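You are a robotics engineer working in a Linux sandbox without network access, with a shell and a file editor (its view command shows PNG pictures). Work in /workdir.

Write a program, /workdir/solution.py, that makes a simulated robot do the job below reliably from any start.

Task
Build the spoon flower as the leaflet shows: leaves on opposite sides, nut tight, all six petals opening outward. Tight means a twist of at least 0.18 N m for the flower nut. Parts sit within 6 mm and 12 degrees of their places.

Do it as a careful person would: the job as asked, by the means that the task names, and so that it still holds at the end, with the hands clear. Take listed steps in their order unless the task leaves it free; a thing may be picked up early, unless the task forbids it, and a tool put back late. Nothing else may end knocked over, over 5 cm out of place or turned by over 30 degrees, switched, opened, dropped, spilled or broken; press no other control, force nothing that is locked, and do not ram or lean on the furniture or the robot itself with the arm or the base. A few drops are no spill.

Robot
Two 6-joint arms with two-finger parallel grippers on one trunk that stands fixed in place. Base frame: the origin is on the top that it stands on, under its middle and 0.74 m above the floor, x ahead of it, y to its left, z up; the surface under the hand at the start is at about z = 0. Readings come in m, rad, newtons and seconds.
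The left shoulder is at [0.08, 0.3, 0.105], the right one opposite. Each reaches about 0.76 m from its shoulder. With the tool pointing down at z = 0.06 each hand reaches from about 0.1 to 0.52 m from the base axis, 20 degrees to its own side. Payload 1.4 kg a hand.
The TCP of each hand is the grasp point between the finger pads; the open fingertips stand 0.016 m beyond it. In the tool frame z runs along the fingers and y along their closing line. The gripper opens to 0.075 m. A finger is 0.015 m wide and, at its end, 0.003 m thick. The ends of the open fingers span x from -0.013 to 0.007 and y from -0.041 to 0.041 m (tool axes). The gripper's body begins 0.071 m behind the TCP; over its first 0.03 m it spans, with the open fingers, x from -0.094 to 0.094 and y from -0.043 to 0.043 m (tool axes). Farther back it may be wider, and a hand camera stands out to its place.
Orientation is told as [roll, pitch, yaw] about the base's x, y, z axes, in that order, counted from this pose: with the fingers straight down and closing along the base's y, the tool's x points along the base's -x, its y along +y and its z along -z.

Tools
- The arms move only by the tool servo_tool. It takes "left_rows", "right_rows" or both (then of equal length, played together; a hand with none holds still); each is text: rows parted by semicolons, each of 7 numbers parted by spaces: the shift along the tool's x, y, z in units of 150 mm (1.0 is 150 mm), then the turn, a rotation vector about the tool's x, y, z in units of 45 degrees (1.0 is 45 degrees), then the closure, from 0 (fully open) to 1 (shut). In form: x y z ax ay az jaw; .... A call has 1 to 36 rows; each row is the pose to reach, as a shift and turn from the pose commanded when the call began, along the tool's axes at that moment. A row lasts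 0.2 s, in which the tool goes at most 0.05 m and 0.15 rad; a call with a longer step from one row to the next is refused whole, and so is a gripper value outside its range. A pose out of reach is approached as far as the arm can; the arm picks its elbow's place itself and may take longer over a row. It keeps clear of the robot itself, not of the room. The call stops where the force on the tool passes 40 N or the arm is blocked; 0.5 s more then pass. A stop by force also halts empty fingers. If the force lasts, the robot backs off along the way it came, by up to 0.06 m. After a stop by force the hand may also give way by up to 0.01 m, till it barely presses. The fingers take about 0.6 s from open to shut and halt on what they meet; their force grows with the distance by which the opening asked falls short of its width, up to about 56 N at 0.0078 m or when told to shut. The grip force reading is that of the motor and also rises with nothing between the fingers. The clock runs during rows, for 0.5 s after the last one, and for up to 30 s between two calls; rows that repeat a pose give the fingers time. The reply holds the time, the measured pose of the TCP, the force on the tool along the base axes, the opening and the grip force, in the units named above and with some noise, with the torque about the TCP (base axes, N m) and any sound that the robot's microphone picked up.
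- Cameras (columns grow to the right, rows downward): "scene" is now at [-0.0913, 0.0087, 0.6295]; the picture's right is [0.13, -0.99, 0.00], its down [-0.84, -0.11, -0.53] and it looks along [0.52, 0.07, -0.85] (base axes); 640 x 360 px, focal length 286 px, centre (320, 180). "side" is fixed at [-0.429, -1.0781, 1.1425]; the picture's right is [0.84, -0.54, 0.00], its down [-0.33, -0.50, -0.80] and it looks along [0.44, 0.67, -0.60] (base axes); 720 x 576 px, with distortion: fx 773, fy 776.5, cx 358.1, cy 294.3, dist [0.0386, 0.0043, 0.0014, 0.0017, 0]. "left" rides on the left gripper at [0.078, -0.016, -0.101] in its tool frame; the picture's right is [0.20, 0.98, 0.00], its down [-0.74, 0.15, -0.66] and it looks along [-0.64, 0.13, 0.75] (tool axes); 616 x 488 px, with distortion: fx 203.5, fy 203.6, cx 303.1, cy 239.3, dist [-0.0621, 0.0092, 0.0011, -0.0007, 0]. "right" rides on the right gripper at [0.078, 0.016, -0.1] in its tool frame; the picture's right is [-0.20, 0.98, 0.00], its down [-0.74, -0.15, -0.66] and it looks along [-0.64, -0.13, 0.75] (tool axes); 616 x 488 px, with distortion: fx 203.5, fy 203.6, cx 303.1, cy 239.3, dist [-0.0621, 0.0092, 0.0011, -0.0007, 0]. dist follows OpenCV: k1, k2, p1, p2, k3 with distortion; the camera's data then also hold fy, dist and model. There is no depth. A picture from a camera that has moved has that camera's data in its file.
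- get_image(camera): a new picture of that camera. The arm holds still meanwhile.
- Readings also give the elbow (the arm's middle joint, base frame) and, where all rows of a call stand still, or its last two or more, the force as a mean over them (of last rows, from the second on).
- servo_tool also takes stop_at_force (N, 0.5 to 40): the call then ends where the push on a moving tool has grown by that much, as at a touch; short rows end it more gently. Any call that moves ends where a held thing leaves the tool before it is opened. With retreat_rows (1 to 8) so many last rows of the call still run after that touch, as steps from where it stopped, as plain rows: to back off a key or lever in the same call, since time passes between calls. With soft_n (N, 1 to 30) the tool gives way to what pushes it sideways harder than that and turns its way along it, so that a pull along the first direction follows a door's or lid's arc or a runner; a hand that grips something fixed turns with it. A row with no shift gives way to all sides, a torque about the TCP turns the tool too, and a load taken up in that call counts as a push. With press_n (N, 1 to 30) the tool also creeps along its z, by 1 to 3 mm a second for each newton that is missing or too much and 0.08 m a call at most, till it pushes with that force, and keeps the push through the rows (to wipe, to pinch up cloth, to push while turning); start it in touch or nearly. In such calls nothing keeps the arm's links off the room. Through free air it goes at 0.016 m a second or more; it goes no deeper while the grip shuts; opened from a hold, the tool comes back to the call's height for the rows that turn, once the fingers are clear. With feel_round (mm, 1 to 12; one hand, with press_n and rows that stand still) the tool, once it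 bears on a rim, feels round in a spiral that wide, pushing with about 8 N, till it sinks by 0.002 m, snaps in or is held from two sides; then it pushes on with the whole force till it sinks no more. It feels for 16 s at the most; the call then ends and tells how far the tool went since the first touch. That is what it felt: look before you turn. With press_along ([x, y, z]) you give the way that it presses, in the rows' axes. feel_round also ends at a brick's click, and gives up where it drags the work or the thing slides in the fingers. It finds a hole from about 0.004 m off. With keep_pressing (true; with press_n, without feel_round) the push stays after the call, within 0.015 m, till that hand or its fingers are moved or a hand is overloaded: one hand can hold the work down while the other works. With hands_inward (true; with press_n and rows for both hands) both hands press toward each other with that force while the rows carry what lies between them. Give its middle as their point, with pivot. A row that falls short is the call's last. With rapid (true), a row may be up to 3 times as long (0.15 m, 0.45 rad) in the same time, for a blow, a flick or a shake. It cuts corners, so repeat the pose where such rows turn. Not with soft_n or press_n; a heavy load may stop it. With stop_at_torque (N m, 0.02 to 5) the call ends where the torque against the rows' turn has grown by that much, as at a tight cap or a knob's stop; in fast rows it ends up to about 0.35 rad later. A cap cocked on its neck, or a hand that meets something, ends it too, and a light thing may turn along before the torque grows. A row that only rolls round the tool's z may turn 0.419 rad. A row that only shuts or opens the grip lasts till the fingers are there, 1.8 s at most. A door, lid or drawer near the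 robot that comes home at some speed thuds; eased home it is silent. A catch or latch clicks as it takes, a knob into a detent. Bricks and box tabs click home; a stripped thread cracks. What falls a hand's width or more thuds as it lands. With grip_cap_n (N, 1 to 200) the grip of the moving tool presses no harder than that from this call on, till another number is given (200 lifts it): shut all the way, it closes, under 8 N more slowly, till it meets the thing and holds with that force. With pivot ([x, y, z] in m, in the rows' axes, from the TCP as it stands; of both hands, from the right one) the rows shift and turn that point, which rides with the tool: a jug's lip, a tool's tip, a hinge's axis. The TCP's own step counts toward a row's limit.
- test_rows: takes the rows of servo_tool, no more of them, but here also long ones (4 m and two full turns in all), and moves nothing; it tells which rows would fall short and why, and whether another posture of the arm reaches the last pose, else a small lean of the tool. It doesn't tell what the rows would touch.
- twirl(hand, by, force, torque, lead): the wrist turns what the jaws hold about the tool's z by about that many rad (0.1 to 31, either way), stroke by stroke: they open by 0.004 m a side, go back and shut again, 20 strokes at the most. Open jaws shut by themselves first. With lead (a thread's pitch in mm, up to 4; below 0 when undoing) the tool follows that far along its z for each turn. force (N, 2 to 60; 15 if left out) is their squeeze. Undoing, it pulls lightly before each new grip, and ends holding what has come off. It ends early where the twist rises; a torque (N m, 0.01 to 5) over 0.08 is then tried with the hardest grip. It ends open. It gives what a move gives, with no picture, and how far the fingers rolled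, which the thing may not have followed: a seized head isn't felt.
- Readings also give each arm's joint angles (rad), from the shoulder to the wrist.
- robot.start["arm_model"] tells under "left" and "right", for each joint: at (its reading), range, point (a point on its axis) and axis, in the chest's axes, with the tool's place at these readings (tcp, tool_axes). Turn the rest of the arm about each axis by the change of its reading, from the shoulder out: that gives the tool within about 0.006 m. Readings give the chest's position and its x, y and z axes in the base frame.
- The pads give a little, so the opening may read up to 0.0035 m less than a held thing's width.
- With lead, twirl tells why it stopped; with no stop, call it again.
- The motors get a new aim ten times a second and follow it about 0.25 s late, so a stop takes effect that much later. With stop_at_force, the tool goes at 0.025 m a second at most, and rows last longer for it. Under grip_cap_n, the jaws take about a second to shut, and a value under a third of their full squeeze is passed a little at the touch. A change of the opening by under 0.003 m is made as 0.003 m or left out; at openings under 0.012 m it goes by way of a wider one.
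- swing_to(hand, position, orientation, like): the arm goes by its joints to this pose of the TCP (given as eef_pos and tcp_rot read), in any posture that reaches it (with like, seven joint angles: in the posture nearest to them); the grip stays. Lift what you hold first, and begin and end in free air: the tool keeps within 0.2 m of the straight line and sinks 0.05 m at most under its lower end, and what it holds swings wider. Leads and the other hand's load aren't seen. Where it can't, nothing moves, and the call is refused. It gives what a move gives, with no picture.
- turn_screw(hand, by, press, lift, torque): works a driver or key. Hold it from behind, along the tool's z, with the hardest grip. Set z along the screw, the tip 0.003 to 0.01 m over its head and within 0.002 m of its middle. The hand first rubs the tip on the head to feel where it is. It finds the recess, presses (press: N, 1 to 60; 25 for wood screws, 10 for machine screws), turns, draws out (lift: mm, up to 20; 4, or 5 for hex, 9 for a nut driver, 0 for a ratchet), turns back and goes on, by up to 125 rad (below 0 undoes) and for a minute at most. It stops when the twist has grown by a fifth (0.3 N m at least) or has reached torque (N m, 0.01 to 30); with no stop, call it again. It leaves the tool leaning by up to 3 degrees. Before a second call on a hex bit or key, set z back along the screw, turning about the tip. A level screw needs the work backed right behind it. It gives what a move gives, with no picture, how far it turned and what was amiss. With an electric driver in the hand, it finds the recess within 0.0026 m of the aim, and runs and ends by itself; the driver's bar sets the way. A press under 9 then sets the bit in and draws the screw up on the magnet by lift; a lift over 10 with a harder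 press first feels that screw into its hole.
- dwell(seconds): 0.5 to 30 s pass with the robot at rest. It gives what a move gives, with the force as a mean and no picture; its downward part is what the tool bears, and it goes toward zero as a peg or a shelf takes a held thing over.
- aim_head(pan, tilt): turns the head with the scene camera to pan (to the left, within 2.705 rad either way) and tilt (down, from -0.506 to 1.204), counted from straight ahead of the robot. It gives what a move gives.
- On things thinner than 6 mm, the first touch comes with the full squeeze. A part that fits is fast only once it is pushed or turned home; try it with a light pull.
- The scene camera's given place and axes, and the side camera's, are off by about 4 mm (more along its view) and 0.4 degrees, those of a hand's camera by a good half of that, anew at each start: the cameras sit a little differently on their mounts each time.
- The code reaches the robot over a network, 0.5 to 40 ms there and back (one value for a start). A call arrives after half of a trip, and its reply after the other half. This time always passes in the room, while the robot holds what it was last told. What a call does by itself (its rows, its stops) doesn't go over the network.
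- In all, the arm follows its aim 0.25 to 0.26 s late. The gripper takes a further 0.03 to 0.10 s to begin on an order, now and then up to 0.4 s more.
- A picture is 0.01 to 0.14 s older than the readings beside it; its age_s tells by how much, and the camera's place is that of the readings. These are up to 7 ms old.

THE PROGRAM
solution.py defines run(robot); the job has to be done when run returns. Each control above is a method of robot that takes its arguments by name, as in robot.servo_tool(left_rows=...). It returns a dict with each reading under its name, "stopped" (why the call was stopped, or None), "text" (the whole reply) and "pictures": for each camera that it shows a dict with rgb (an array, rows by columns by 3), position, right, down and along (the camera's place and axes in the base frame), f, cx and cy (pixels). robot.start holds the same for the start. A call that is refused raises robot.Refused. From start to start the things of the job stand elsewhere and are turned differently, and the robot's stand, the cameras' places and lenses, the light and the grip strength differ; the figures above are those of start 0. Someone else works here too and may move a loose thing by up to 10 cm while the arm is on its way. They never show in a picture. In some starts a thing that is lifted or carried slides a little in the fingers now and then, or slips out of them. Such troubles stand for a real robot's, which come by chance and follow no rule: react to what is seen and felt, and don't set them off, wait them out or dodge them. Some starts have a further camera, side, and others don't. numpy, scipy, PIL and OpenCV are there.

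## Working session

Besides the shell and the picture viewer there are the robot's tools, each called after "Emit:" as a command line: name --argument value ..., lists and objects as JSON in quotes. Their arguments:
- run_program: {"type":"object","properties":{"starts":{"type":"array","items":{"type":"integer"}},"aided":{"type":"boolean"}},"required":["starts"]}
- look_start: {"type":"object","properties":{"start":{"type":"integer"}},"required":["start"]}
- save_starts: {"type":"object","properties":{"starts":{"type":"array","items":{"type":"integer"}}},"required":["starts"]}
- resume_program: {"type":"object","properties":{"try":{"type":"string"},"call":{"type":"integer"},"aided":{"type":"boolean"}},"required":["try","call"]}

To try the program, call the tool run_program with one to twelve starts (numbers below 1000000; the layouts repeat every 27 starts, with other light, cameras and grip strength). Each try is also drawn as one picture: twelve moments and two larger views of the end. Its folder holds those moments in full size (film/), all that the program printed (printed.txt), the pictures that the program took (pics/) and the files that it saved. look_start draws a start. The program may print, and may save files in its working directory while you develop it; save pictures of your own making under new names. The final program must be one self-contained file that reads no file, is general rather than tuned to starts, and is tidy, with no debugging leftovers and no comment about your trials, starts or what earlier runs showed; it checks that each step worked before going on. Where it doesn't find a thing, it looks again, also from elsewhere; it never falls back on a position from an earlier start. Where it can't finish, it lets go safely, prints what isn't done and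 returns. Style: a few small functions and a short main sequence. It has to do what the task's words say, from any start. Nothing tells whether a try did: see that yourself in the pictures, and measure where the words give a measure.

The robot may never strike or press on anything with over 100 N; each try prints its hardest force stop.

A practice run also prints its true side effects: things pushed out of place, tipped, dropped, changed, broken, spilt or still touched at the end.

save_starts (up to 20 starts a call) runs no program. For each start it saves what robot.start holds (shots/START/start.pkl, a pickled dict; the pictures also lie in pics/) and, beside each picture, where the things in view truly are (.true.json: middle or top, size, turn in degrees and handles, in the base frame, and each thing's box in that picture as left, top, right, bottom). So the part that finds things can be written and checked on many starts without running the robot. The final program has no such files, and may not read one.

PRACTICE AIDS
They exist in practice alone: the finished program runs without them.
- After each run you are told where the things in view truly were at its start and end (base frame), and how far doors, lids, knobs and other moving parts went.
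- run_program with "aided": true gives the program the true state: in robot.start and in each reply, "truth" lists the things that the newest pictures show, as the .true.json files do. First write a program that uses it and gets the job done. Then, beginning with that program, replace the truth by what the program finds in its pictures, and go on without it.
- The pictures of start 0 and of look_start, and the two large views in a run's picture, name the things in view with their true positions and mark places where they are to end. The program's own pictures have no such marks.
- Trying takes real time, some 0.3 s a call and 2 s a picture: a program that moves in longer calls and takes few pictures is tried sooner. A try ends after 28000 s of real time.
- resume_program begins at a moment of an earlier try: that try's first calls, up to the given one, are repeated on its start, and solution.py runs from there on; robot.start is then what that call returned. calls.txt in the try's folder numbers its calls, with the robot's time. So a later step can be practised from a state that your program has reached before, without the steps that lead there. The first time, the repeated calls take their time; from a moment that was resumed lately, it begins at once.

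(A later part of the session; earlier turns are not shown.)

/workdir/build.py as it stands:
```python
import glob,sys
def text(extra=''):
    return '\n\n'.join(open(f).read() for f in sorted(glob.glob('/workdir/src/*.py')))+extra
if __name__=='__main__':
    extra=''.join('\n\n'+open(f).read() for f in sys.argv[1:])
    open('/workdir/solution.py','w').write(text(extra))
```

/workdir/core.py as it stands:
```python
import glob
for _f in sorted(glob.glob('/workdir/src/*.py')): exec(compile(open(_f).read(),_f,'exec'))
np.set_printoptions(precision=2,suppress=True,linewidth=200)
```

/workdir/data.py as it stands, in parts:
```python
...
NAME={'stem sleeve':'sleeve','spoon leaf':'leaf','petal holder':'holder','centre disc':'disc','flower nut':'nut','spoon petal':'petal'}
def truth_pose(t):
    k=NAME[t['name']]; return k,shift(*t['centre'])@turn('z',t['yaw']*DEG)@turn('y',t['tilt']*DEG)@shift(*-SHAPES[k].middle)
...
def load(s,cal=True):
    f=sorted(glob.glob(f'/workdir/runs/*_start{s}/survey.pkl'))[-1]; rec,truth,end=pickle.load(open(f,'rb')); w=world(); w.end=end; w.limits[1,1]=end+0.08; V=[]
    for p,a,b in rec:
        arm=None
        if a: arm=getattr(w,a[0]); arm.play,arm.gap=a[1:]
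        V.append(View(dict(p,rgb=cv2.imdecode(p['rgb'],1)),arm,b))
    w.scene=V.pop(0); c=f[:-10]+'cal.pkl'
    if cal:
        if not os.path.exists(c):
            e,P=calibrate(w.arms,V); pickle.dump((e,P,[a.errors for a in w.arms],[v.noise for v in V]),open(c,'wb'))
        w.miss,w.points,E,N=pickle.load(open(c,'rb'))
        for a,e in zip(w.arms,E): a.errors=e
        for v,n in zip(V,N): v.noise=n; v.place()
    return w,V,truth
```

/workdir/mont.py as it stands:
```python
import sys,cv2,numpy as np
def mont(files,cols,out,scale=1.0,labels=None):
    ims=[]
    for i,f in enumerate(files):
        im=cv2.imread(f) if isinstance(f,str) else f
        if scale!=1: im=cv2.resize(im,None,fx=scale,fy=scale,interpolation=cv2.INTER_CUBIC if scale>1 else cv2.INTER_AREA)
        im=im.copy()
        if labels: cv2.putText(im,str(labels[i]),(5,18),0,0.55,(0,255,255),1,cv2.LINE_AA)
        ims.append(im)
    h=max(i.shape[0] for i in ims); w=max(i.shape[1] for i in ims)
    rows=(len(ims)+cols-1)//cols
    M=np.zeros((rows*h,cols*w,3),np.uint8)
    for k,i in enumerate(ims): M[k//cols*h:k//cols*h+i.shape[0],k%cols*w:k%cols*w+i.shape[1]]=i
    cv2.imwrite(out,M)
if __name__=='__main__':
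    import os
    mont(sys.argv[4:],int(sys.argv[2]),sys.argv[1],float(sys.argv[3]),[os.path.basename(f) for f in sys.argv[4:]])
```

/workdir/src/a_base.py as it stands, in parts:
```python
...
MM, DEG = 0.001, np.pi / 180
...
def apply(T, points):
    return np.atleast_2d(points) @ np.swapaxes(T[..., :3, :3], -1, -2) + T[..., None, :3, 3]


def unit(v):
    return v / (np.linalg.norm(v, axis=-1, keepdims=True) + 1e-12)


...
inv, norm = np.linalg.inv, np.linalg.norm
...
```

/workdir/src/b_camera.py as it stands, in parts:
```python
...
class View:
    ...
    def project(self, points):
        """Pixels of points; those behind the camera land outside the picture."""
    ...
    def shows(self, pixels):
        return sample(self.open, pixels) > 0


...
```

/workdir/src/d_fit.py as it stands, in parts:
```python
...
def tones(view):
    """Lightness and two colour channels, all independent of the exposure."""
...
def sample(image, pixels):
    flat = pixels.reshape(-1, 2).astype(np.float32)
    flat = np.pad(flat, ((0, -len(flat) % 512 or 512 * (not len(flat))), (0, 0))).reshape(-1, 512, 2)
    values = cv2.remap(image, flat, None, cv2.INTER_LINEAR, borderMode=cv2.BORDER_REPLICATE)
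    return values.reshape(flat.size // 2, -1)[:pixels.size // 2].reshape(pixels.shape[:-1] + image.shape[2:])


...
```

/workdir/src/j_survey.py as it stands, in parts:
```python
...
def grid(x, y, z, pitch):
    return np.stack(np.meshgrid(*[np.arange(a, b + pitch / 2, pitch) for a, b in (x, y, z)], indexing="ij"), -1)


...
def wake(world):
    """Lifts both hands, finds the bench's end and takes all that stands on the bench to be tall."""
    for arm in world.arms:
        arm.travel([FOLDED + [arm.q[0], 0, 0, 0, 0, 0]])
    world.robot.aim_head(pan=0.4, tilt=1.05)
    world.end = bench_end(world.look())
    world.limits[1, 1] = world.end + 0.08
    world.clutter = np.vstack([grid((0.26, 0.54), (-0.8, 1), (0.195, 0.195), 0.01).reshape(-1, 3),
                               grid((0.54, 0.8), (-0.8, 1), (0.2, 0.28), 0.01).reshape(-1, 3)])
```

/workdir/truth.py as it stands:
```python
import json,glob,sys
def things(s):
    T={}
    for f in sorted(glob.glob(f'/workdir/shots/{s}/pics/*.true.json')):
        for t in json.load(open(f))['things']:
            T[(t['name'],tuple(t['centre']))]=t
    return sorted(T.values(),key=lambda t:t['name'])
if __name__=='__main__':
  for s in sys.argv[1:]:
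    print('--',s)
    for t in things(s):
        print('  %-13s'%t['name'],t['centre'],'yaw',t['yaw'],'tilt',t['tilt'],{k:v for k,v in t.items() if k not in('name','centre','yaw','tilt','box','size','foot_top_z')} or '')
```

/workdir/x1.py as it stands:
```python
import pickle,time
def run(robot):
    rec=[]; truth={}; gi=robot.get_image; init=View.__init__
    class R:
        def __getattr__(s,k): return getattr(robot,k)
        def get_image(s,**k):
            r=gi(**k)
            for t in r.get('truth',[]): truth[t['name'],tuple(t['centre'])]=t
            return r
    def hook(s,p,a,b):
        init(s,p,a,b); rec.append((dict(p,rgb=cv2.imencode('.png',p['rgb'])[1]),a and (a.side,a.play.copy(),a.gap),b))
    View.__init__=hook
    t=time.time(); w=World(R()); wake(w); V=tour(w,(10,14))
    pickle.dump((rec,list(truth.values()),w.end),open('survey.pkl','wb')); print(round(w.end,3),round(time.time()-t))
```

```bash
cd /workdir; python3 - <<E
from truth import things
N={'stem sleeve':0,'spoon leaf':20,'petal holder':0,'centre disc':0,'flower nut':0,'spoon petal':58}
for s in range(27):
    T=[t for t in things(s) if t['name'] in N]
    print(s,len(T),[(t['name'].split()[-1],t['centre'],t['tilt']) for t in T if abs(t['tilt']-N[t['name']])>17 or t['centre'][2]>0.03 or t['centre'][0]<0.04 or t['centre'][0]>0.57])
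E
python3 build.py x1.py; cd /tmp/m; python3 /workdir/mock.py 5
```

```text
0 14 [('petal', [0.583, 0.395, 0.003], 58)]
1 14 []
2 14 [('holder', [0.585, -0.001, 0.009], 0), ('petal', [0.496, 0.365, 0.008], 130), ('sleeve', [0.5, 0.005, 0.008], 90)]
3 14 [('disc', [0.527, -0.145, 0.009], 22), ('petal', [0.592, 0.352, 0.003], 58)]
4 14 [('leaf', [0.472, 0.174, 0.032], 2)]
5 14 [('disc', [0.175, -0.134, 0.01], 23), ('leaf', [0.032, -0.143, 0.012], 20), ('petal', [0.045, 0.196, 0.049], 1)]
6 14 [('petal', [0.305, 0.119, 0.008], 130)]
7 14 [('disc', [0.221, 0.373, 0.009], 20), ('sleeve', [0.378, 0.211, 0.008], 90)]
8 14 []
9 14 []
10 14 []
11 14 [('petal', [0.606, 0.649, 0.003], 58)]
12 14 []
13 14 []
14 14 [('holder', [0.213, -0.238, 0.017], 19)]
15 14 []
16 14 []
17 14 [('sleeve', [0.347, -0.247, 0.008], 90)]
18 14 []
19 14 [('holder', [0.637, -0.197, 0.009], 0)]
20 14 []
21 14 [('disc', [0.232, 0.267, 0.013], 37)]
22 14 [('petal', [0.387, 0.663, 0.018], 130)]
23 14 []
24 14 [('disc', [0.338, -0.228, 0.011], 26), ('leaf', [0.431, -0.097, 0.034], 2), ('petal', [0.124, 0.186, 0.008], 130)]
25 14 []
26 14 []
0.356 5
calls 46 sim 84.70000000000002 real 5.539213180541992
```

Emit:
run_program --starts '[2,5,7,14,19,22,24,11]' --aided true

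```text
start 2: the program ran to its end; ended at 112 s after 71 calls; force stops 0; side effects: none; picture: runs/038_start2/film.png
truly, at the start (base frame, m): stem sleeve middle [0.263, 0.263, 0.018], turned -123.0 degrees; stem sleeve middle [0.5, 0.005, 0.008], turned 63.0 degrees; stem sleeve middle [0.209, 0.01, 0.018], turned -18.0 degrees; spoon leaf middle [0.416, 0.004, 0.014], turned -65.0 degrees; spoon leaf middle [0.374, 0.14, 0.028], turned 46.0 degrees; petal holder middle [0.585, -0.001, 0.009], turned -58.0 degrees; centre disc middle [0.459, 0.269, 0.004], turned -127.0 degrees; spoon petal middle [0.204, 0.441, 0.003], turned -2.0 degrees; spoon petal middle [0.182, 0.355, 0.003], turned 180.0 degrees; spoon petal middle [0.496, 0.365, 0.008], turned -34.0 degrees; spoon petal middle [0.107, 0.435, 0.003], turned -131.0 degrees; spoon petal middle [0.346, 0.38, 0.018], turned -73.0 degrees; spoon petal middle [0.176, 0.149, 0.003], turned -144.0 degrees; flower nut middle [0.047, 0.114, 0.013], turned -120.0 degrees; roller guard middle [0.368, -0.33, 0.106], turned -90.0 degrees; shaft nut middle [0.368, -0.33, 0.082], turned -90.0 degrees
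truly, at the end (base frame, m): stem sleeve middle [0.263, 0.263, 0.018], turned -123.0 degrees; stem sleeve middle [0.5, 0.005, 0.008], turned 63.0 degrees; stem sleeve middle [0.209, 0.01, 0.018], turned -18.0 degrees; spoon leaf middle [0.416, 0.004, 0.014], turned -65.0 degrees; spoon leaf middle [0.374, 0.14, 0.028], turned 46.0 degrees; petal holder middle [0.585, -0.001, 0.009], turned -58.0 degrees; centre disc middle [0.459, 0.269, 0.004], turned -127.0 degrees; spoon petal middle [0.204, 0.441, 0.003], turned -2.0 degrees; spoon petal middle [0.182, 0.355, 0.003], turned 180.0 degrees; spoon petal middle [0.496, 0.365, 0.008], turned -34.0 degrees; spoon petal middle [0.107, 0.435, 0.003], turned -131.0 degrees; spoon petal middle [0.346, 0.38, 0.018], turned -73.0 degrees; spoon petal middle [0.176, 0.149, 0.003], turned -144.0 degrees; flower nut middle [0.047, 0.114, 0.013], turned -120.0 degrees; guard nut middle [0.368, -0.378, 0.108], turned -90.0 degrees; petal board middle [0.388, 0.472, 0.012], turned -94.0 degrees
0.604 47

start 5: the program crashed; ended at 63 s after 41 calls; force stops 0; side effects: none; picture: runs/038_start5/film.png
truly, at the start (base frame, m): stem sleeve middle [0.391, 0.005, 0.018], turned 129.0 degrees; stem sleeve middle [0.465, -0.168, 0.028], turned -35.0 degrees; stem sleeve middle [0.45, -0.246, 0.018], turned -89.0 degrees; spoon leaf middle [0.032, -0.143, 0.012], turned -78.0 degrees; spoon leaf middle [0.224, -0.27, 0.012], turned -177.0 degrees; petal holder middle [0.132, 0.017, 0.009], turned 83.0 degrees; centre disc middle [0.175, -0.134, 0.01], turned -61.0 degrees; spoon petal middle [0.365, 0.153, 0.011], turned 43.0 degrees; spoon petal middle [0.28, 0.209, 0.013], turned 133.0 degrees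; spoon petal middle [0.103, 0.108, 0.003], turned 72.0 degrees; spoon petal middle [0.441, 0.085, 0.003], turned 89.0 degrees; spoon petal middle [0.26, 0.276, 0.013], turned -137.0 degrees; spoon petal middle [0.045, 0.196, 0.049], turned -175.0 degrees; flower nut middle [0.454, 0.031, 0.013], turned 98.0 degrees; petal board middle [0.335, 0.232, 0.012], turned -91.0 degrees; spool nut middle [0.33, -0.45, 0.098], turned -90.0 degrees
truly, at the end (base frame, m): stem sleeve middle [0.391, 0.005, 0.018], turned 129.0 degrees; stem sleeve middle [0.465, -0.168, 0.028], turned -35.0 degrees; stem sleeve middle [0.45, -0.246, 0.018], turned -89.0 degrees; spoon leaf middle [0.032, -0.143, 0.012], turned -78.0 degrees; spoon leaf middle [0.224, -0.27, 0.012], turned -177.0 degrees; petal holder middle [0.132, 0.017, 0.009], turned 83.0 degrees; centre disc middle [0.175, -0.134, 0.01], turned -61.0 degrees; spoon petal middle [0.365, 0.153, 0.011], turned 43.0 degrees; spoon petal middle [0.28, 0.209, 0.013], turned 133.0 degrees; spoon petal middle [0.103, 0.108, 0.003], turned 72.0 degrees; spoon petal middle [0.441, 0.085, 0.003], turned 89.0 degrees; spoon petal middle [0.26, 0.276, 0.013], turned -137.0 degrees; spoon petal middle [0.045, 0.196, 0.049], turned -175.0 degrees; flower nut middle [0.454, 0.031, 0.013], turned 98.0 degrees; petal board middle [0.335, 0.232, 0.012], turned -91.0 degrees; spool nut middle [0.33, -0.45, 0.098], turned -90.0 degrees
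Traceback (most recent call last):
  File "solution.py", line 980, in run
    t=time.time(); w=World(R()); wake(w); V=tour(w,(10,14))
                                            ~~~~^^^^^^^^^^^
  File "solution.py", line 952, in tour
    world.move(arm, T)
    ~~~~~~~~~~^^^^^^^^
  File "solution.py", line 771, in move
    arm.travel([q])
    ~~~~~~~~~~^^^^^
  File "solution.py", line 555, in travel
    self.send(self.steps(path, stride))
    ~~~~~~~~~^^^^^^^^^^^^^^^^^^^^^^^^^^
  File "solution.py", line 541, in send
    raise Failed(f"the {self.side} arm stopped: {reason}")
<run_path>.Failed: the left arm stopped: stopped in row 5 (left hand): the arm was blocked (forearm on something outside); the commanded pose is now the measured one

start 7: the program ran to its end; ended at 107 s after 75 calls; force stops 0; side effects: none; picture: runs/038_start7/film.png
truly, at the start (base frame, m): stem sleeve middle [0.378, 0.211, 0.008], turned 179.0 degrees; stem sleeve middle [0.495, 0.447, 0.018], turned -164.0 degrees; stem sleeve middle [0.548, 0.184, 0.018], turned 163.0 degrees; spoon leaf middle [0.297, 0.256, 0.026], turned 178.0 degrees; spoon leaf middle [0.165, 0.253, 0.012], turned 97.0 degrees; petal holder middle [0.208, 0.138, 0.009], turned -39.0 degrees; centre disc middle [0.221, 0.373, 0.009], turned 60.0 degrees; spoon petal middle [0.257, 0.589, 0.007], turned -90.0 degrees; spoon petal middle [0.152, 0.703, 0.003], turned 157.0 degrees; spoon petal middle [0.206, 0.464, 0.003], turned 23.0 degrees; spoon petal middle [0.412, 0.646, 0.013], turned -94.0 degrees; spoon petal middle [0.464, 0.491, 0.003], turned -171.0 degrees; spoon petal middle [0.144, 0.56, 0.003], turned 58.0 degrees; flower nut middle [0.159, 0.771, 0.013], turned -138.0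 degrees; stem parts board middle [0.375, 0.315, 0.011], turned -90.0 degrees; guard nut middle [0.368, -0.178, 0.108], turned -90.0 degrees
truly, at the end (base frame, m): stem sleeve middle [0.378, 0.211, 0.008], turned 179.0 degrees; stem sleeve middle [0.495, 0.447, 0.018], turned -164.0 degrees; stem sleeve middle [0.548, 0.184, 0.018], turned 163.0 degrees; spoon leaf middle [0.297, 0.256, 0.026], turned 178.0 degrees; spoon leaf middle [0.165, 0.253, 0.012], turned 97.0 degrees; petal holder middle [0.208, 0.138, 0.009], turned -39.0 degrees; centre disc middle [0.221, 0.373, 0.009], turned 60.0 degrees; spoon petal middle [0.257, 0.589, 0.007], turned -90.0 degrees; spoon petal middle [0.152, 0.703, 0.003], turned 157.0 degrees; spoon petal middle [0.206, 0.464, 0.003], turned 23.0 degrees; spoon petal middle [0.412, 0.646, 0.013], turned -94.0 degrees; spoon petal middle [0.464, 0.491, 0.003], turned -171.0 degrees; spoon petal middle [0.144, 0.56, 0.003], turned 58.0 degrees; flower nut middle [0.159, 0.771, 0.013], turned -138.0 degrees; flower stand middle [0.36, 0.495, 0.095], turned -90.0 degrees; flower leaflet middle [0.641, 0.489, 0.133], turned -92.0 degrees
0.816 46

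start 14: the program ran to its end; ended at 110 s after 78 calls; force stops 0; side effects: none; picture: runs/038_start14/film.png
truly, at the start (base frame, m): stem sleeve middle [0.286, -0.26, 0.028], turned 20.0 degrees; stem sleeve middle [0.326, -0.141, 0.028], turned -36.0 degrees; stem sleeve middle [0.474, 0.001, 0.018], turned -144.0 degrees; spoon leaf middle [0.257, -0.048, 0.012], turned 176.0 degrees; spoon leaf middle [0.449, -0.235, 0.022], turned -166.0 degrees; petal holder middle [0.213, -0.238, 0.017], turned 152.0 degrees; centre disc middle [0.267, 0.048, 0.004], turned -95.0 degrees; spoon petal middle [0.192, 0.024, 0.003], turned -177.0 degrees; spoon petal middle [0.156, 0.139, 0.003], turned 38.0 degrees; spoon petal middle [0.388, 0.244, 0.014], turned 80.0 degrees; spoon petal middle [0.499, 0.248, 0.01], turned 179.0 degrees; spoon petal middle [0.462, 0.085, 0.003], turned 17.0 degrees; spoon petal middle [0.26, 0.107, 0.003], turned 92.0 degrees; flower nut middle [0.145, 0.09, 0.013], turned -46.0 degrees; petal board middle [0.325, 0.248, 0.012], turned -96.0 degrees; spool nut middle [0.38, -0.45, 0.098], turned -90.0 degrees
truly, at the end (base frame, m): stem sleeve middle [0.286, -0.26, 0.028], turned 20.0 degrees; stem sleeve middle [0.326, -0.141, 0.028], turned -36.0 degrees; stem sleeve middle [0.474, 0.001, 0.018], turned -144.0 degrees; spoon leaf middle [0.257, -0.048, 0.012], turned 176.0 degrees; spoon leaf middle [0.449, -0.235, 0.022], turned -166.0 degrees; petal holder middle [0.213, -0.238, 0.017], turned 152.0 degrees; centre disc middle [0.267, 0.048, 0.004], turned -95.0 degrees; spoon petal middle [0.192, 0.024, 0.003], turned -177.0 degrees; spoon petal middle [0.156, 0.139, 0.003], turned 38.0 degrees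; spoon petal middle [0.388, 0.244, 0.014], turned 80.0 degrees; spoon petal middle [0.499, 0.248, 0.01], turned 179.0 degrees; spoon petal middle [0.462, 0.085, 0.003], turned 17.0 degrees; spoon petal middle [0.26, 0.107, 0.003], turned 92.0 degrees; flower nut middle [0.145, 0.09, 0.013], turned -46.0 degrees; stem parts board middle [0.359, -0.177, 0.011], turned -89.0 degrees; spool nut middle [0.38, -0.45, 0.098], turned -90.0 degrees
0.36 51

start 19: the program ran to its end; ended at 116 s after 79 calls; force stops 0; side effects: none; picture: runs/038_start19/film.png
truly, at the start (base frame, m): stem sleeve middle [0.441, 0.103, 0.018], turned -150.0 degrees; stem sleeve middle [0.405, -0.189, 0.028], turned -145.0 degrees; stem sleeve middle [0.331, 0.126, 0.018], turned -102.0 degrees; spoon leaf middle [0.184, -0.235, 0.012], turned 33.0 degrees; spoon leaf middle [0.139, -0.131, 0.012], turned -105.0 degrees; petal holder middle [0.637, -0.197, 0.009], turned -161.0 degrees; centre disc middle [0.419, -0.307, 0.004], turned 58.0 degrees; spoon petal middle [0.246, 0.072, 0.003], turned 177.0 degrees; spoon petal middle [0.329, 0.191, 0.013], turned -116.0 degrees; spoon petal middle [0.253, 0.003, 0.003], turned -145.0 degrees; spoon petal middle [0.462, 0.033, 0.003], turned -2.0 degrees; spoon petal middle [0.335, 0.334, 0.003], turned -22.0 degrees; spoon petal middle [0.446, 0.201, 0.015], turned 179.0 degrees; flower nut middle [0.103, 0.172, 0.013], turned 32.0 degrees; petal board middle [0.37, 0.23, 0.012], turned -90.0 degrees; spool nut middle [0.38, -0.45, 0.098], turned -90.0 degrees
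truly, at the end (base frame, m): stem sleeve middle [0.441, 0.103, 0.018], turned -150.0 degrees; stem sleeve middle [0.405, -0.189, 0.028], turned -145.0 degrees; stem sleeve middle [0.331, 0.126, 0.018], turned -102.0 degrees; spoon leaf middle [0.184, -0.235, 0.012], turned 33.0 degrees; spoon leaf middle [0.139, -0.131, 0.012], turned -105.0 degrees; petal holder middle [0.637, -0.197, 0.009], turned -161.0 degrees; centre disc middle [0.419, -0.307, 0.004], turned 58.0 degrees; spoon petal middle [0.246, 0.072, 0.003], turned 177.0 degrees; spoon petal middle [0.329, 0.191, 0.013], turned -116.0 degrees; spoon petal middle [0.253, 0.003, 0.003], turned -145.0 degrees; spoon petal middle [0.462, 0.033, 0.003], turned -2.0 degrees; spoon petal middle [0.335, 0.334, 0.003], turned -22.0 degrees; spoon petal middle [0.446, 0.201, 0.015], turned 179.0 degrees; flower nut middle [0.103, 0.172, 0.013], turned 32.0 degrees; stem parts board middle [0.381, -0.142, 0.011], turned -88.0 degrees; spool nut middle [0.38, -0.45, 0.098], turned -90.0 degrees
0.364 49

start 22: the program ran to its end; ended at 106 s after 76 calls; force stops 0; side effects: none; picture: runs/038_start22/film.png
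truly, at the start (base frame, m): stem sleeve middle [0.345, 0.156, 0.018], turned 109.0 degrees; stem sleeve middle [0.234, 0.535, 0.018], turned -53.0 degrees; stem sleeve middle [0.282, 0.481, 0.018], turned -92.0 degrees; spoon leaf middle [0.501, 0.358, 0.022], turned 73.0 degrees; spoon leaf middle [0.324, 0.343, 0.03], turned 70.0 degrees; petal holder middle [0.173, 0.209, 0.009], turned -91.0 degrees; centre disc middle [0.147, 0.471, 0.004], turned -79.0 degrees; spoon petal middle [0.387, 0.663, 0.018], turned -170.0 degrees; spoon petal middle [0.176, 0.55, 0.003], turned 45.0 degrees; spoon petal middle [0.224, 0.669, 0.007], turned 176.0 degrees; spoon petal middle [0.468, 0.531, 0.003], turned 88.0 degrees; spoon petal middle [0.088, 0.666, 0.003], turned -69.0 degrees; spoon petal middle [0.304, 0.649, 0.013], turned 153.0 degrees; flower nut middle [0.134, 0.384, 0.013], turned -155.0 degrees; guard nut middle [0.368, -0.178, 0.108], turned -90.0 degrees; scrap tray middle [0.44, -0.31, 0.015], turned -90.0 degrees
truly, at the end (base frame, m): stem sleeve middle [0.345, 0.156, 0.018], turned 109.0 degrees; stem sleeve middle [0.234, 0.535, 0.018], turned -53.0 degrees; stem sleeve middle [0.282, 0.481, 0.018], turned -92.0 degrees; spoon leaf middle [0.501, 0.358, 0.022], turned 73.0 degrees; spoon leaf middle [0.324, 0.343, 0.03], turned 70.0 degrees; petal holder middle [0.173, 0.209, 0.009], turned -91.0 degrees; centre disc middle [0.147, 0.471, 0.004], turned -79.0 degrees; spoon petal middle [0.387, 0.663, 0.018], turned -170.0 degrees; spoon petal middle [0.176, 0.55, 0.003], turned 45.0 degrees; spoon petal middle [0.224, 0.669, 0.007], turned 176.0 degrees; spoon petal middle [0.468, 0.531, 0.003], turned 88.0 degrees; spoon petal middle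 [0.088, 0.666, 0.003], turned -69.0 degrees; spoon petal middle [0.304, 0.649, 0.013], turned 153.0 degrees; flower nut middle [0.134, 0.384, 0.013], turned -155.0 degrees; flower stand middle [0.36, 0.495, 0.095], turned -90.0 degrees; guard nut middle [0.368, -0.178, 0.108], turned -90.0 degrees
0.8 48

start 24: the program ran to its end; ended at 110 s after 77 calls; force stops 0; side effects: none; picture: runs/038_start24/film.png
truly, at the start (base frame, m): stem sleeve middle [0.139, -0.077, 0.018], turned 179.0 degrees; stem sleeve middle [0.323, -0.109, 0.028], turned 117.0 degrees; stem sleeve middle [0.208, 0.05, 0.018], turned -107.0 degrees; spoon leaf middle [0.398, 0.031, 0.012], turned 90.0 degrees; spoon leaf middle [0.431, -0.097, 0.034], turned 42.0 degrees; petal holder middle [0.179, -0.285, 0.009], turned -40.0 degrees; centre disc middle [0.338, -0.228, 0.011], turned 165.0 degrees; spoon petal middle [0.398, 0.17, 0.014], turned -32.0 degrees; spoon petal middle [0.124, 0.186, 0.008], turned 104.0 degrees; spoon petal middle [0.313, 0.331, 0.003], turned 27.0 degrees; spoon petal middle [0.417, 0.274, 0.013], turned -24.0 degrees; spoon petal middle [0.451, 0.09, 0.003], turned -89.0 degrees; spoon petal middle [0.248, 0.147, 0.007], turned -111.0 degrees; flower nut middle [0.118, 0.052, 0.013], turned 159.0 degrees; petal board middle [0.32, 0.23, 0.012], turned -90.0 degrees; spool nut middle [0.33, -0.45, 0.098], turned -90.0 degrees
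truly, at the end (base frame, m): stem sleeve middle [0.139, -0.077, 0.018], turned 179.0 degrees; stem sleeve middle [0.323, -0.109, 0.028], turned 117.0 degrees; stem sleeve middle [0.208, 0.05, 0.018], turned -107.0 degrees; spoon leaf middle [0.398, 0.031, 0.012], turned 90.0 degrees; spoon leaf middle [0.431, -0.097, 0.034], turned 42.0 degrees; petal holder middle [0.179, -0.285, 0.009], turned -40.0 degrees; centre disc middle [0.338, -0.228, 0.011], turned 165.0 degrees; spoon petal middle [0.398, 0.17, 0.014], turned -32.0 degrees; spoon petal middle [0.124, 0.186, 0.008], turned 104.0 degrees; spoon petal middle [0.313, 0.331, 0.003], turned 27.0 degrees; spoon petal middle [0.417, 0.274, 0.013], turned -24.0 degrees; spoon petal middle [0.451, 0.09, 0.003], turned -89.0 degrees; spoon petal middle [0.248, 0.147, 0.007], turned -111.0 degrees; flower nut middle [0.118, 0.052, 0.013], turned 159.0 degrees; stem parts board middle [0.325, -0.135, 0.011], turned -90.0 degrees; spool nut middle [0.33, -0.45, 0.098], turned -90.0 degrees
0.36 52

start 11: the program ran to its end; ended at 106 s after 73 calls; force stops 0; side effects: none; picture: runs/038_start11/film.png
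truly, at the start (base frame, m): stem sleeve middle [0.228, 0.373, 0.018], turned 68.0 degrees; stem sleeve middle [0.42, 0.196, 0.028], turned 146.0 degrees; stem sleeve middle [0.191, 0.32, 0.018], turned -87.0 degrees; spoon leaf middle [0.184, 0.078, 0.012], turned -23.0 degrees; spoon leaf middle [0.144, 0.386, 0.012], turned -140.0 degrees; petal holder middle [0.376, 0.059, 0.009], turned 80.0 degrees; centre disc middle [0.272, 0.454, 0.004], turned 75.0 degrees; spoon petal middle [0.274, 0.671, 0.003], turned 170.0 degrees; spoon petal middle [0.606, 0.649, 0.003], turned -70.0 degrees; spoon petal middle [0.078, 0.584, 0.003], turned -164.0 degrees; spoon petal middle [0.358, 0.525, 0.015], turned -44.0 degrees; spoon petal middle [0.484, 0.371, 0.003], turned 1.0 degrees; spoon petal middle [0.454, 0.572, 0.013], turned -44.0 degrees; flower nut middle [0.125, 0.508, 0.013], turned 95.0 degrees; guard nut middle [0.368, -0.278, 0.108], turned -90.0 degrees; roller guard middle [0.368, -0.23, 0.106], turned -90.0 degrees
truly, at the end (base frame, m): stem sleeve middle [0.228, 0.373, 0.018], turned 68.0 degrees; stem sleeve middle [0.42, 0.196, 0.028], turned 146.0 degrees; stem sleeve middle [0.191, 0.32, 0.018], turned -87.0 degrees; spoon leaf middle [0.184, 0.078, 0.012], turned -23.0 degrees; spoon leaf middle [0.144, 0.386, 0.012], turned -140.0 degrees; petal holder middle [0.376, 0.059, 0.009], turned 80.0 degrees; centre disc middle [0.272, 0.454, 0.004], turned 75.0 degrees; spoon petal middle [0.274, 0.671, 0.003], turned 170.0 degrees; spoon petal middle [0.606, 0.649, 0.003], turned -70.0 degrees; spoon petal middle [0.078, 0.584, 0.003], turned -164.0 degrees; spoon petal middle [0.358, 0.525, 0.015], turned -44.0 degrees; spoon petal middle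 [0.484, 0.371, 0.003], turned 1.0 degrees; spoon petal middle [0.454, 0.572, 0.013], turned -44.0 degrees; flower nut middle [0.125, 0.508, 0.013], turned 95.0 degrees; petal board middle [0.37, 0.58, 0.012], turned -90.0 degrees; guard nut middle [0.368, -0.278, 0.108], turned -90.0 degrees
0.7 47
```

```bash
cd /workdir; tail -4 runs/038_start5/calls.txt | cut -c1-400; ls runs/038_start5 runs/038_start5/film | head -40
```

```text
38 58.5 s servo_tool
39 60.0 s servo_tool
40 61.9 s servo_tool
41 62.6 s swing_to
runs/038_start5:
calls.txt
film
film.png
pics
printed.txt
solution.py

runs/038_start5/film:
00_0s.png
01_5s.png
02_7s.png
03_15s.png
04_22s.png
05_27s.png
06_33s.png
07_40s.png
08_46s.png
09_53s.png
10_58s.png
11_63s.png
```

View /workdir/runs/038_start5/film.png

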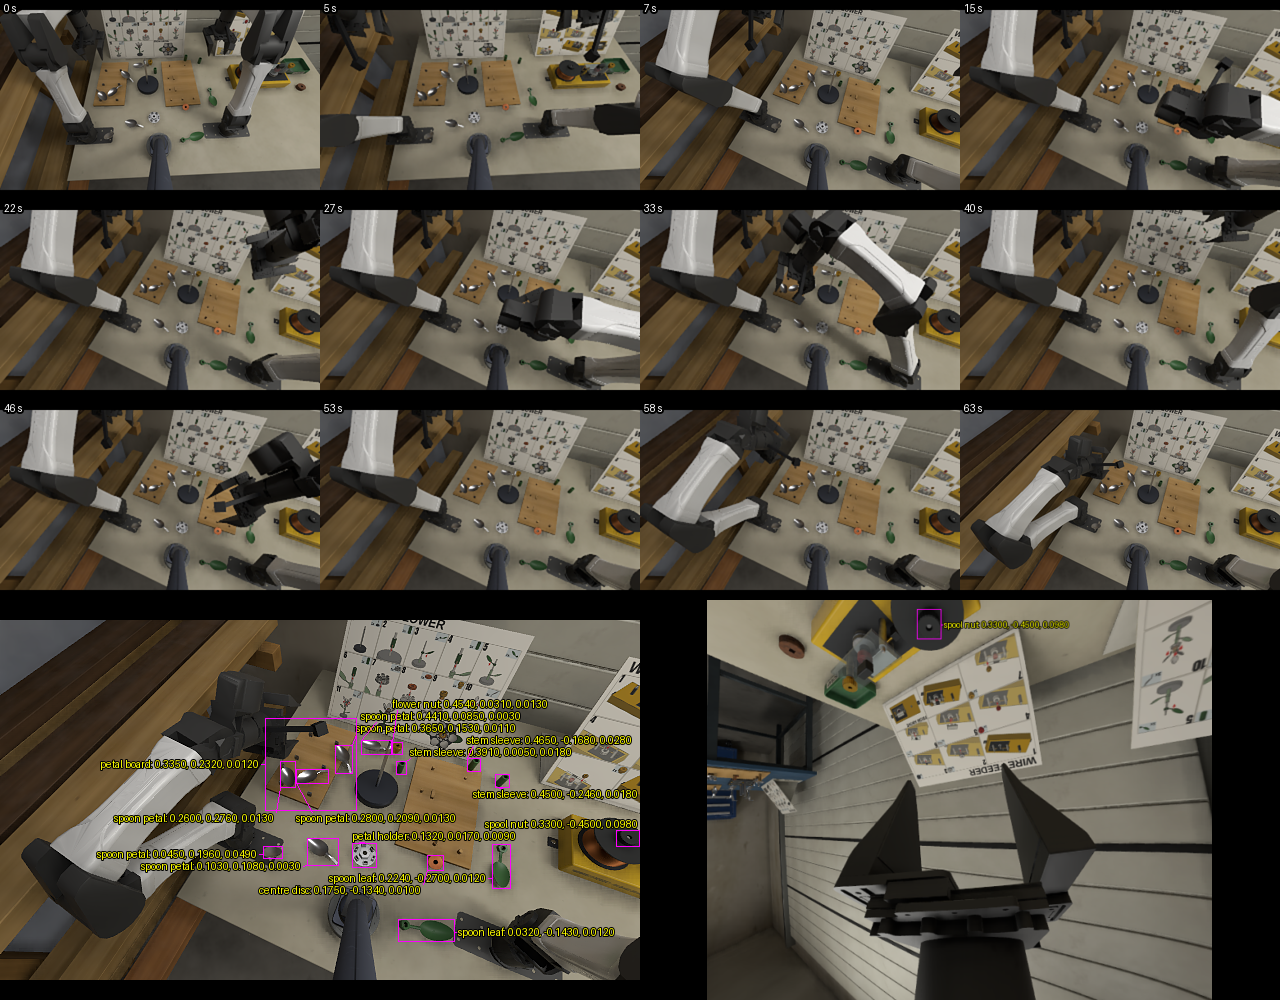

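```bash
cd /workdir; cat > t14.py <<'E'
from data import *
from mont import mont
A=np.zeros((700,1500,3),np.uint8)+30
for s in (2,7,14,19,22,24,11):
    w,V,truth=load(s); P=w.points-[0,round(w.end*20)/20,0]; print(s,round(w.miss,3),len(P),(P[:,1]>0.02).sum())
    for p in P[P[:,1]>-0.1]:
        cv2.circle(A,(int(500-p[1]*1000),int(450-p[2]*1000)),2,(0,255,255),-1); cv2.circle(A,(int(1300-p[1]*1000),int(450-p[0]*500)),2,(0,255,0),-1)
for k in range(6): A[:,500-100*k]=90; A[:,1300-100*k]=90; A[450-100*(k-1)]=90
cv2.imwrite('v/a.png',A)
mont(['shots/5/pics/000_side.png','shots/14/pics/000_left.png'],2,'v/b.png')
E
python3 t14.py
```

```text
2 0.195 424 0
7 0.219 627 8
14 0.215 624 0
19 0.224 453 0
22 0.213 474 9
24 0.225 543 1
11 0.224 500 3
```

View /workdir/v/a.png

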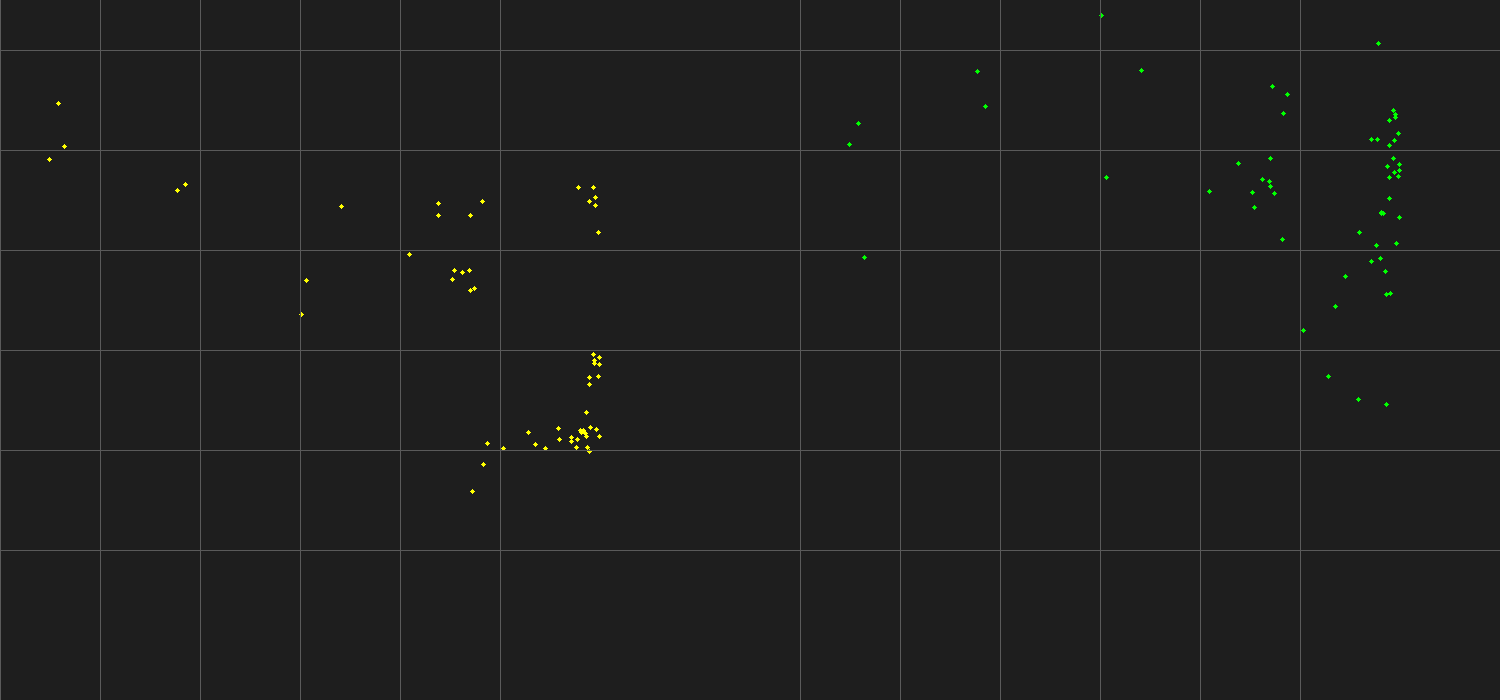

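View /workdir/v/b.png

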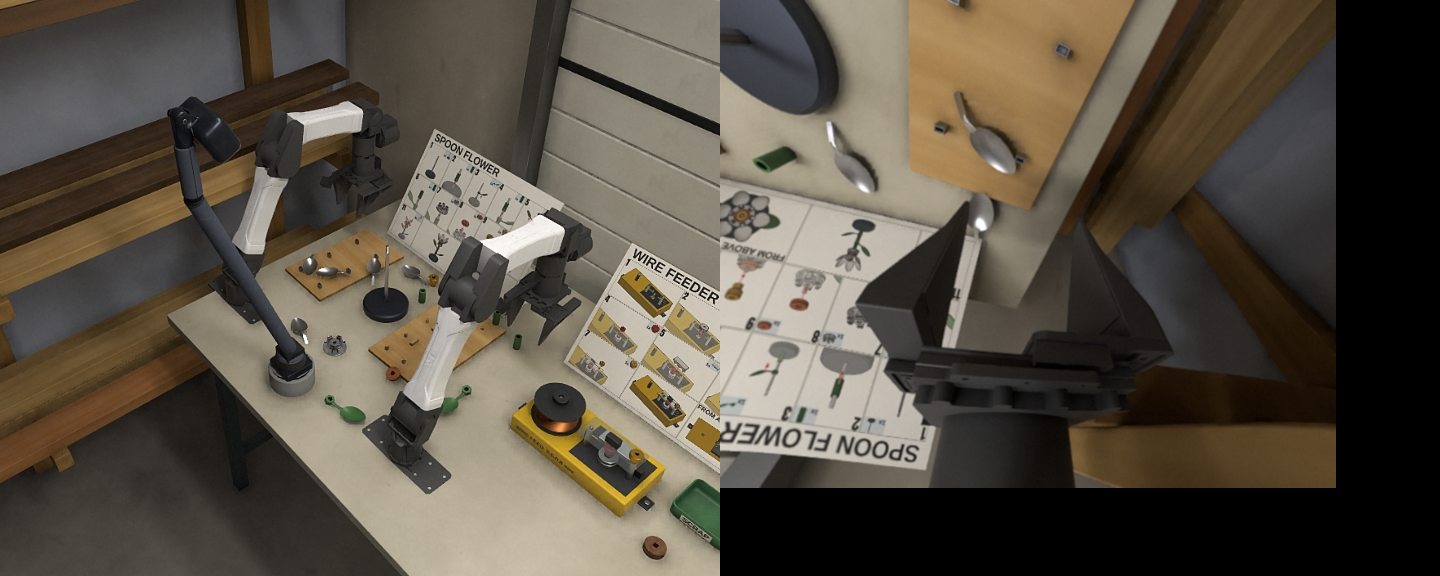

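```bash
cd /workdir; cat > t14.py <<'E'
from data import *
from mont import mont
ims=[]
for s in (7,22,11,24):
    w,V,truth=load(s); e=round((w.end-0.005)*20)/20
    G=grid((0.0,0.6),(e-0.05,e+0.3),(-0.15,0.45),0.002)[::10]; A=0;N=0
    for v in V:
        px=v.project(G); ok=v.shows(px); t=v.project(G+[1e-3,0,0])-px; n=unit(t)[...,::-1]*[1,-1]; T=tones(v)
        g=norm(sample(T,px+n)-sample(T,px-n),axis=-1); g=g/(g+0.15); c=ok.sum(0); m=(g*ok).sum(0)/(c+3); A=A+m*(c>4); N=N+(c>4)
    im=np.clip((A/(N+2)).T[::-1,::-1]*600,0,255).astype(np.uint8); im=cv2.resize(np.dstack([im]*3),None,fx=2,fy=2,interpolation=1)
    for k in range(7): im[::6,300-50*k]=(0,0,255); im[50+100*k:51+100*k,::6]=(0,0,255)
    ims.append(im)
mont(ims,4,'v/a.png')
E
python3 t14.py
```

```text
(no output)
```

View /workdir/v/a.png

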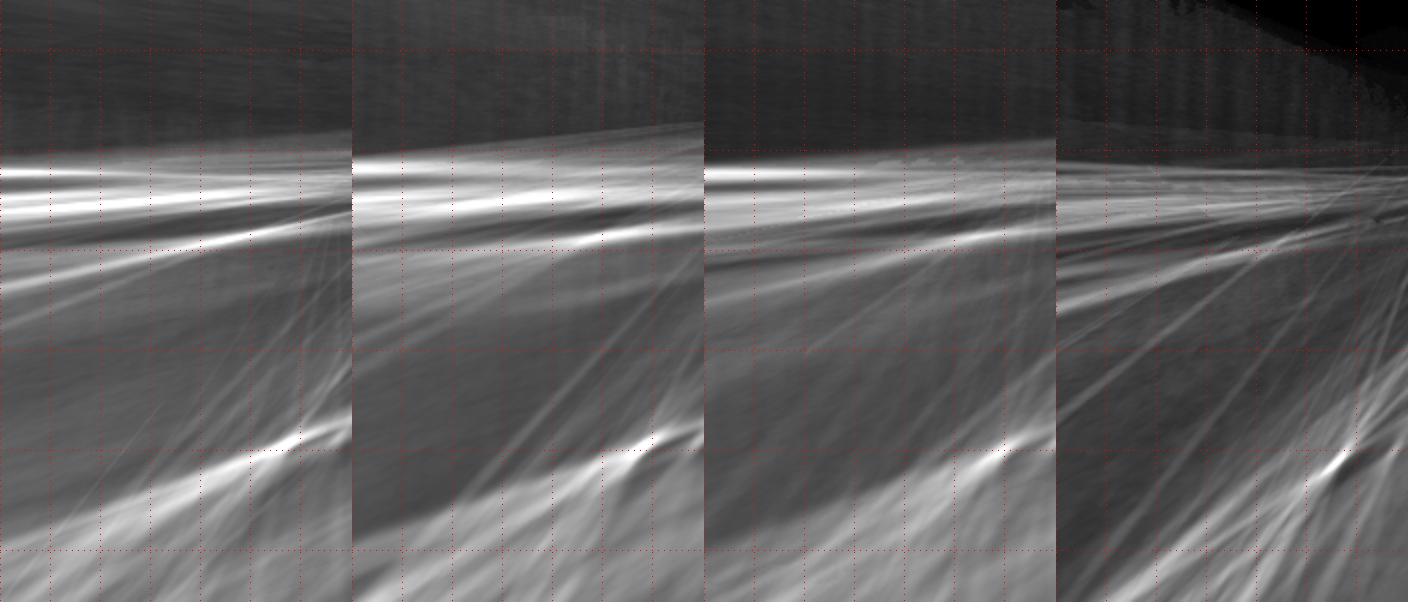

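```bash
cd /workdir; sed -i 's/world.end + 0.08/world.end + 0.045/' src/j_survey.py; sed -i 's/end+0.08/end+0.045/' data.py
cat > t14.py <<'E'
from data import *
from collections import defaultdict
D=defaultdict(list)
for s in (2,7,14,19,22,24,11):
    w,V,truth=load(s)
    G=grid((0,0.5),(w.end-0.75,w.end),(0,0),0.01).reshape(-1,3); us=[]
    for v in V:
        px=v.project(G); T=sample(tones(v),px)[v.shows(px)&(norm(G-v.eye,axis=1)<0.5)]
        u=np.median(T,0)
        for k in (3,2,1.5,1,1): u=np.median(T[(abs(T-u)<np.array([0.5,0.1,0.15])*k).all(1)],0)
        us.append(u); D['all'].append(T[::3]-u)
        for t in truth:
            k=NAME.get(t['name'],t['name'])
            if t['name'] in NAME:
                if t['tilt']>80: continue
                P=apply(truth_pose(t)[1],np.array({'petal':[(23,0,53),(17,5,45)],'leaf':[(59,0,28),(50,5,22)],'sleeve':[(0,0,15)],'nut':[(0,0,17)],'disc':[(9,0,5),(-9,0,5)],'holder':[(12,8,5),(-12,-8,5)]}[k])*MM)
            elif 'board' in k: P=np.array([t['centre']])+[[0.05,0,0],[-0.05,0,0]]
            elif 'stand' in k: P=np.array([t['centre']])+[[0.03,0,-.075],[-0.03,0,-.075]]
            else: continue
            px=v.project(P); ok=v.shows(px)&(norm(P-v.eye,axis=1)<0.42); D[k].append(sample(tones(v),px)[ok]-u)
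    print(s,np.percentile(us[:10],[0,50,100],axis=0).T.ravel(),np.percentile(us[10:],[0,50,100],axis=0).T.ravel())
A=np.zeros((900,1500,3),np.uint8)
col={'all':(90,90,90),'petal':(255,255,255),'leaf':(0,255,0),'sleeve':(0,140,0),'nut':(0,255,255),'disc':(0,80,255),'holder':(255,200,0),'flower stand':(255,0,255)}
for k in sorted(D,key=lambda k:k!='all'):
    T=np.vstack(D[k]); print(k,len(T),np.percentile(T,[10,50,90],axis=0).T.ravel())
    for l,a,b in T:
        cv2.circle(A,(int(330+a*200),int(650-b*200)),1,col.get(k,(60,140,200)),-1); cv2.circle(A,(int(1300+l*200),int(650-b*200)),1,col.get(k,(60,140,200)),-1)
cv2.imwrite('v/a.png',A)
E
python3 t14.py
```

```text
2 [4.87 5.03 5.17 0.09 0.09 0.1  0.33 0.33 0.36] [4.87 5.1  5.21 0.03 0.04 0.05 0.27 0.27 0.31]
7 [5.07 5.16 5.19 0.13 0.13 0.13 0.33 0.34 0.35] [4.72 4.82 4.96 0.21 0.22 0.23 0.42 0.42 0.44]
14 [4.67 4.86 4.95 0.14 0.15 0.16 0.36 0.36 0.37] [4.98 5.05 5.14 0.09 0.1  0.11 0.28 0.29 0.31]
19 [4.78 4.95 5.02 0.08 0.09 0.1  0.17 0.18 0.18] [4.8  4.91 5.02 0.14 0.14 0.15 0.29 0.3  0.31]
22 [5.05 5.15 5.22 0.09 0.09 0.1  0.21 0.22 0.22] [4.88 5.   5.09 0.21 0.21 0.22 0.32 0.33 0.34]
24 [4.75 5.02 5.05 0.14 0.14 0.15 0.31 0.32 0.34] [5.07 5.15 5.22 0.16 0.16 0.17 0.3  0.3  0.31]
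11 [4.84 4.89 4.98 0.06 0.07 0.07 0.25 0.26 0.27] [5.   5.09 5.2  0.07 0.08 0.09 0.27 0.29 0.31]
all 85749 [-0.55 -0.08  0.1  -0.04  0.    0.34 -0.05  0.01  0.76]
sleeve 180 [-1.06 -0.55 -0.01 -0.62 -0.06  0.34 -0.01  0.2   0.77]
leaf 265 [-0.69 -0.52 -0.28 -0.88 -0.72 -0.18 -0.    0.15  0.48]
holder 103 [-0.56 -0.16  0.32 -0.1  -0.07 -0.03 -0.33 -0.26 -0.17]
disc 123 [-0.74 -0.4   0.05 -0.    0.5   0.89 -0.03  0.76  1.03]
petal 503 [-0.61 -0.15  0.44 -0.1  -0.03  0.05 -0.3  -0.19  0.02]
nut 49 [-0.96 -0.37 -0.01 -0.    0.3   0.42  0.01  0.96  1.68]
stem parts board 133 [-0.27 -0.12 -0.03  0.3   0.33  0.36  0.67  0.73  0.76]
flower stand 151 [-1.08 -0.84 -0.34 -0.18 -0.15 -0.1  -0.54 -0.48 -0.4 ]
petal board 93 [-0.28 -0.17 -0.06  0.32  0.35  0.37  0.69  0.75  0.83]
```

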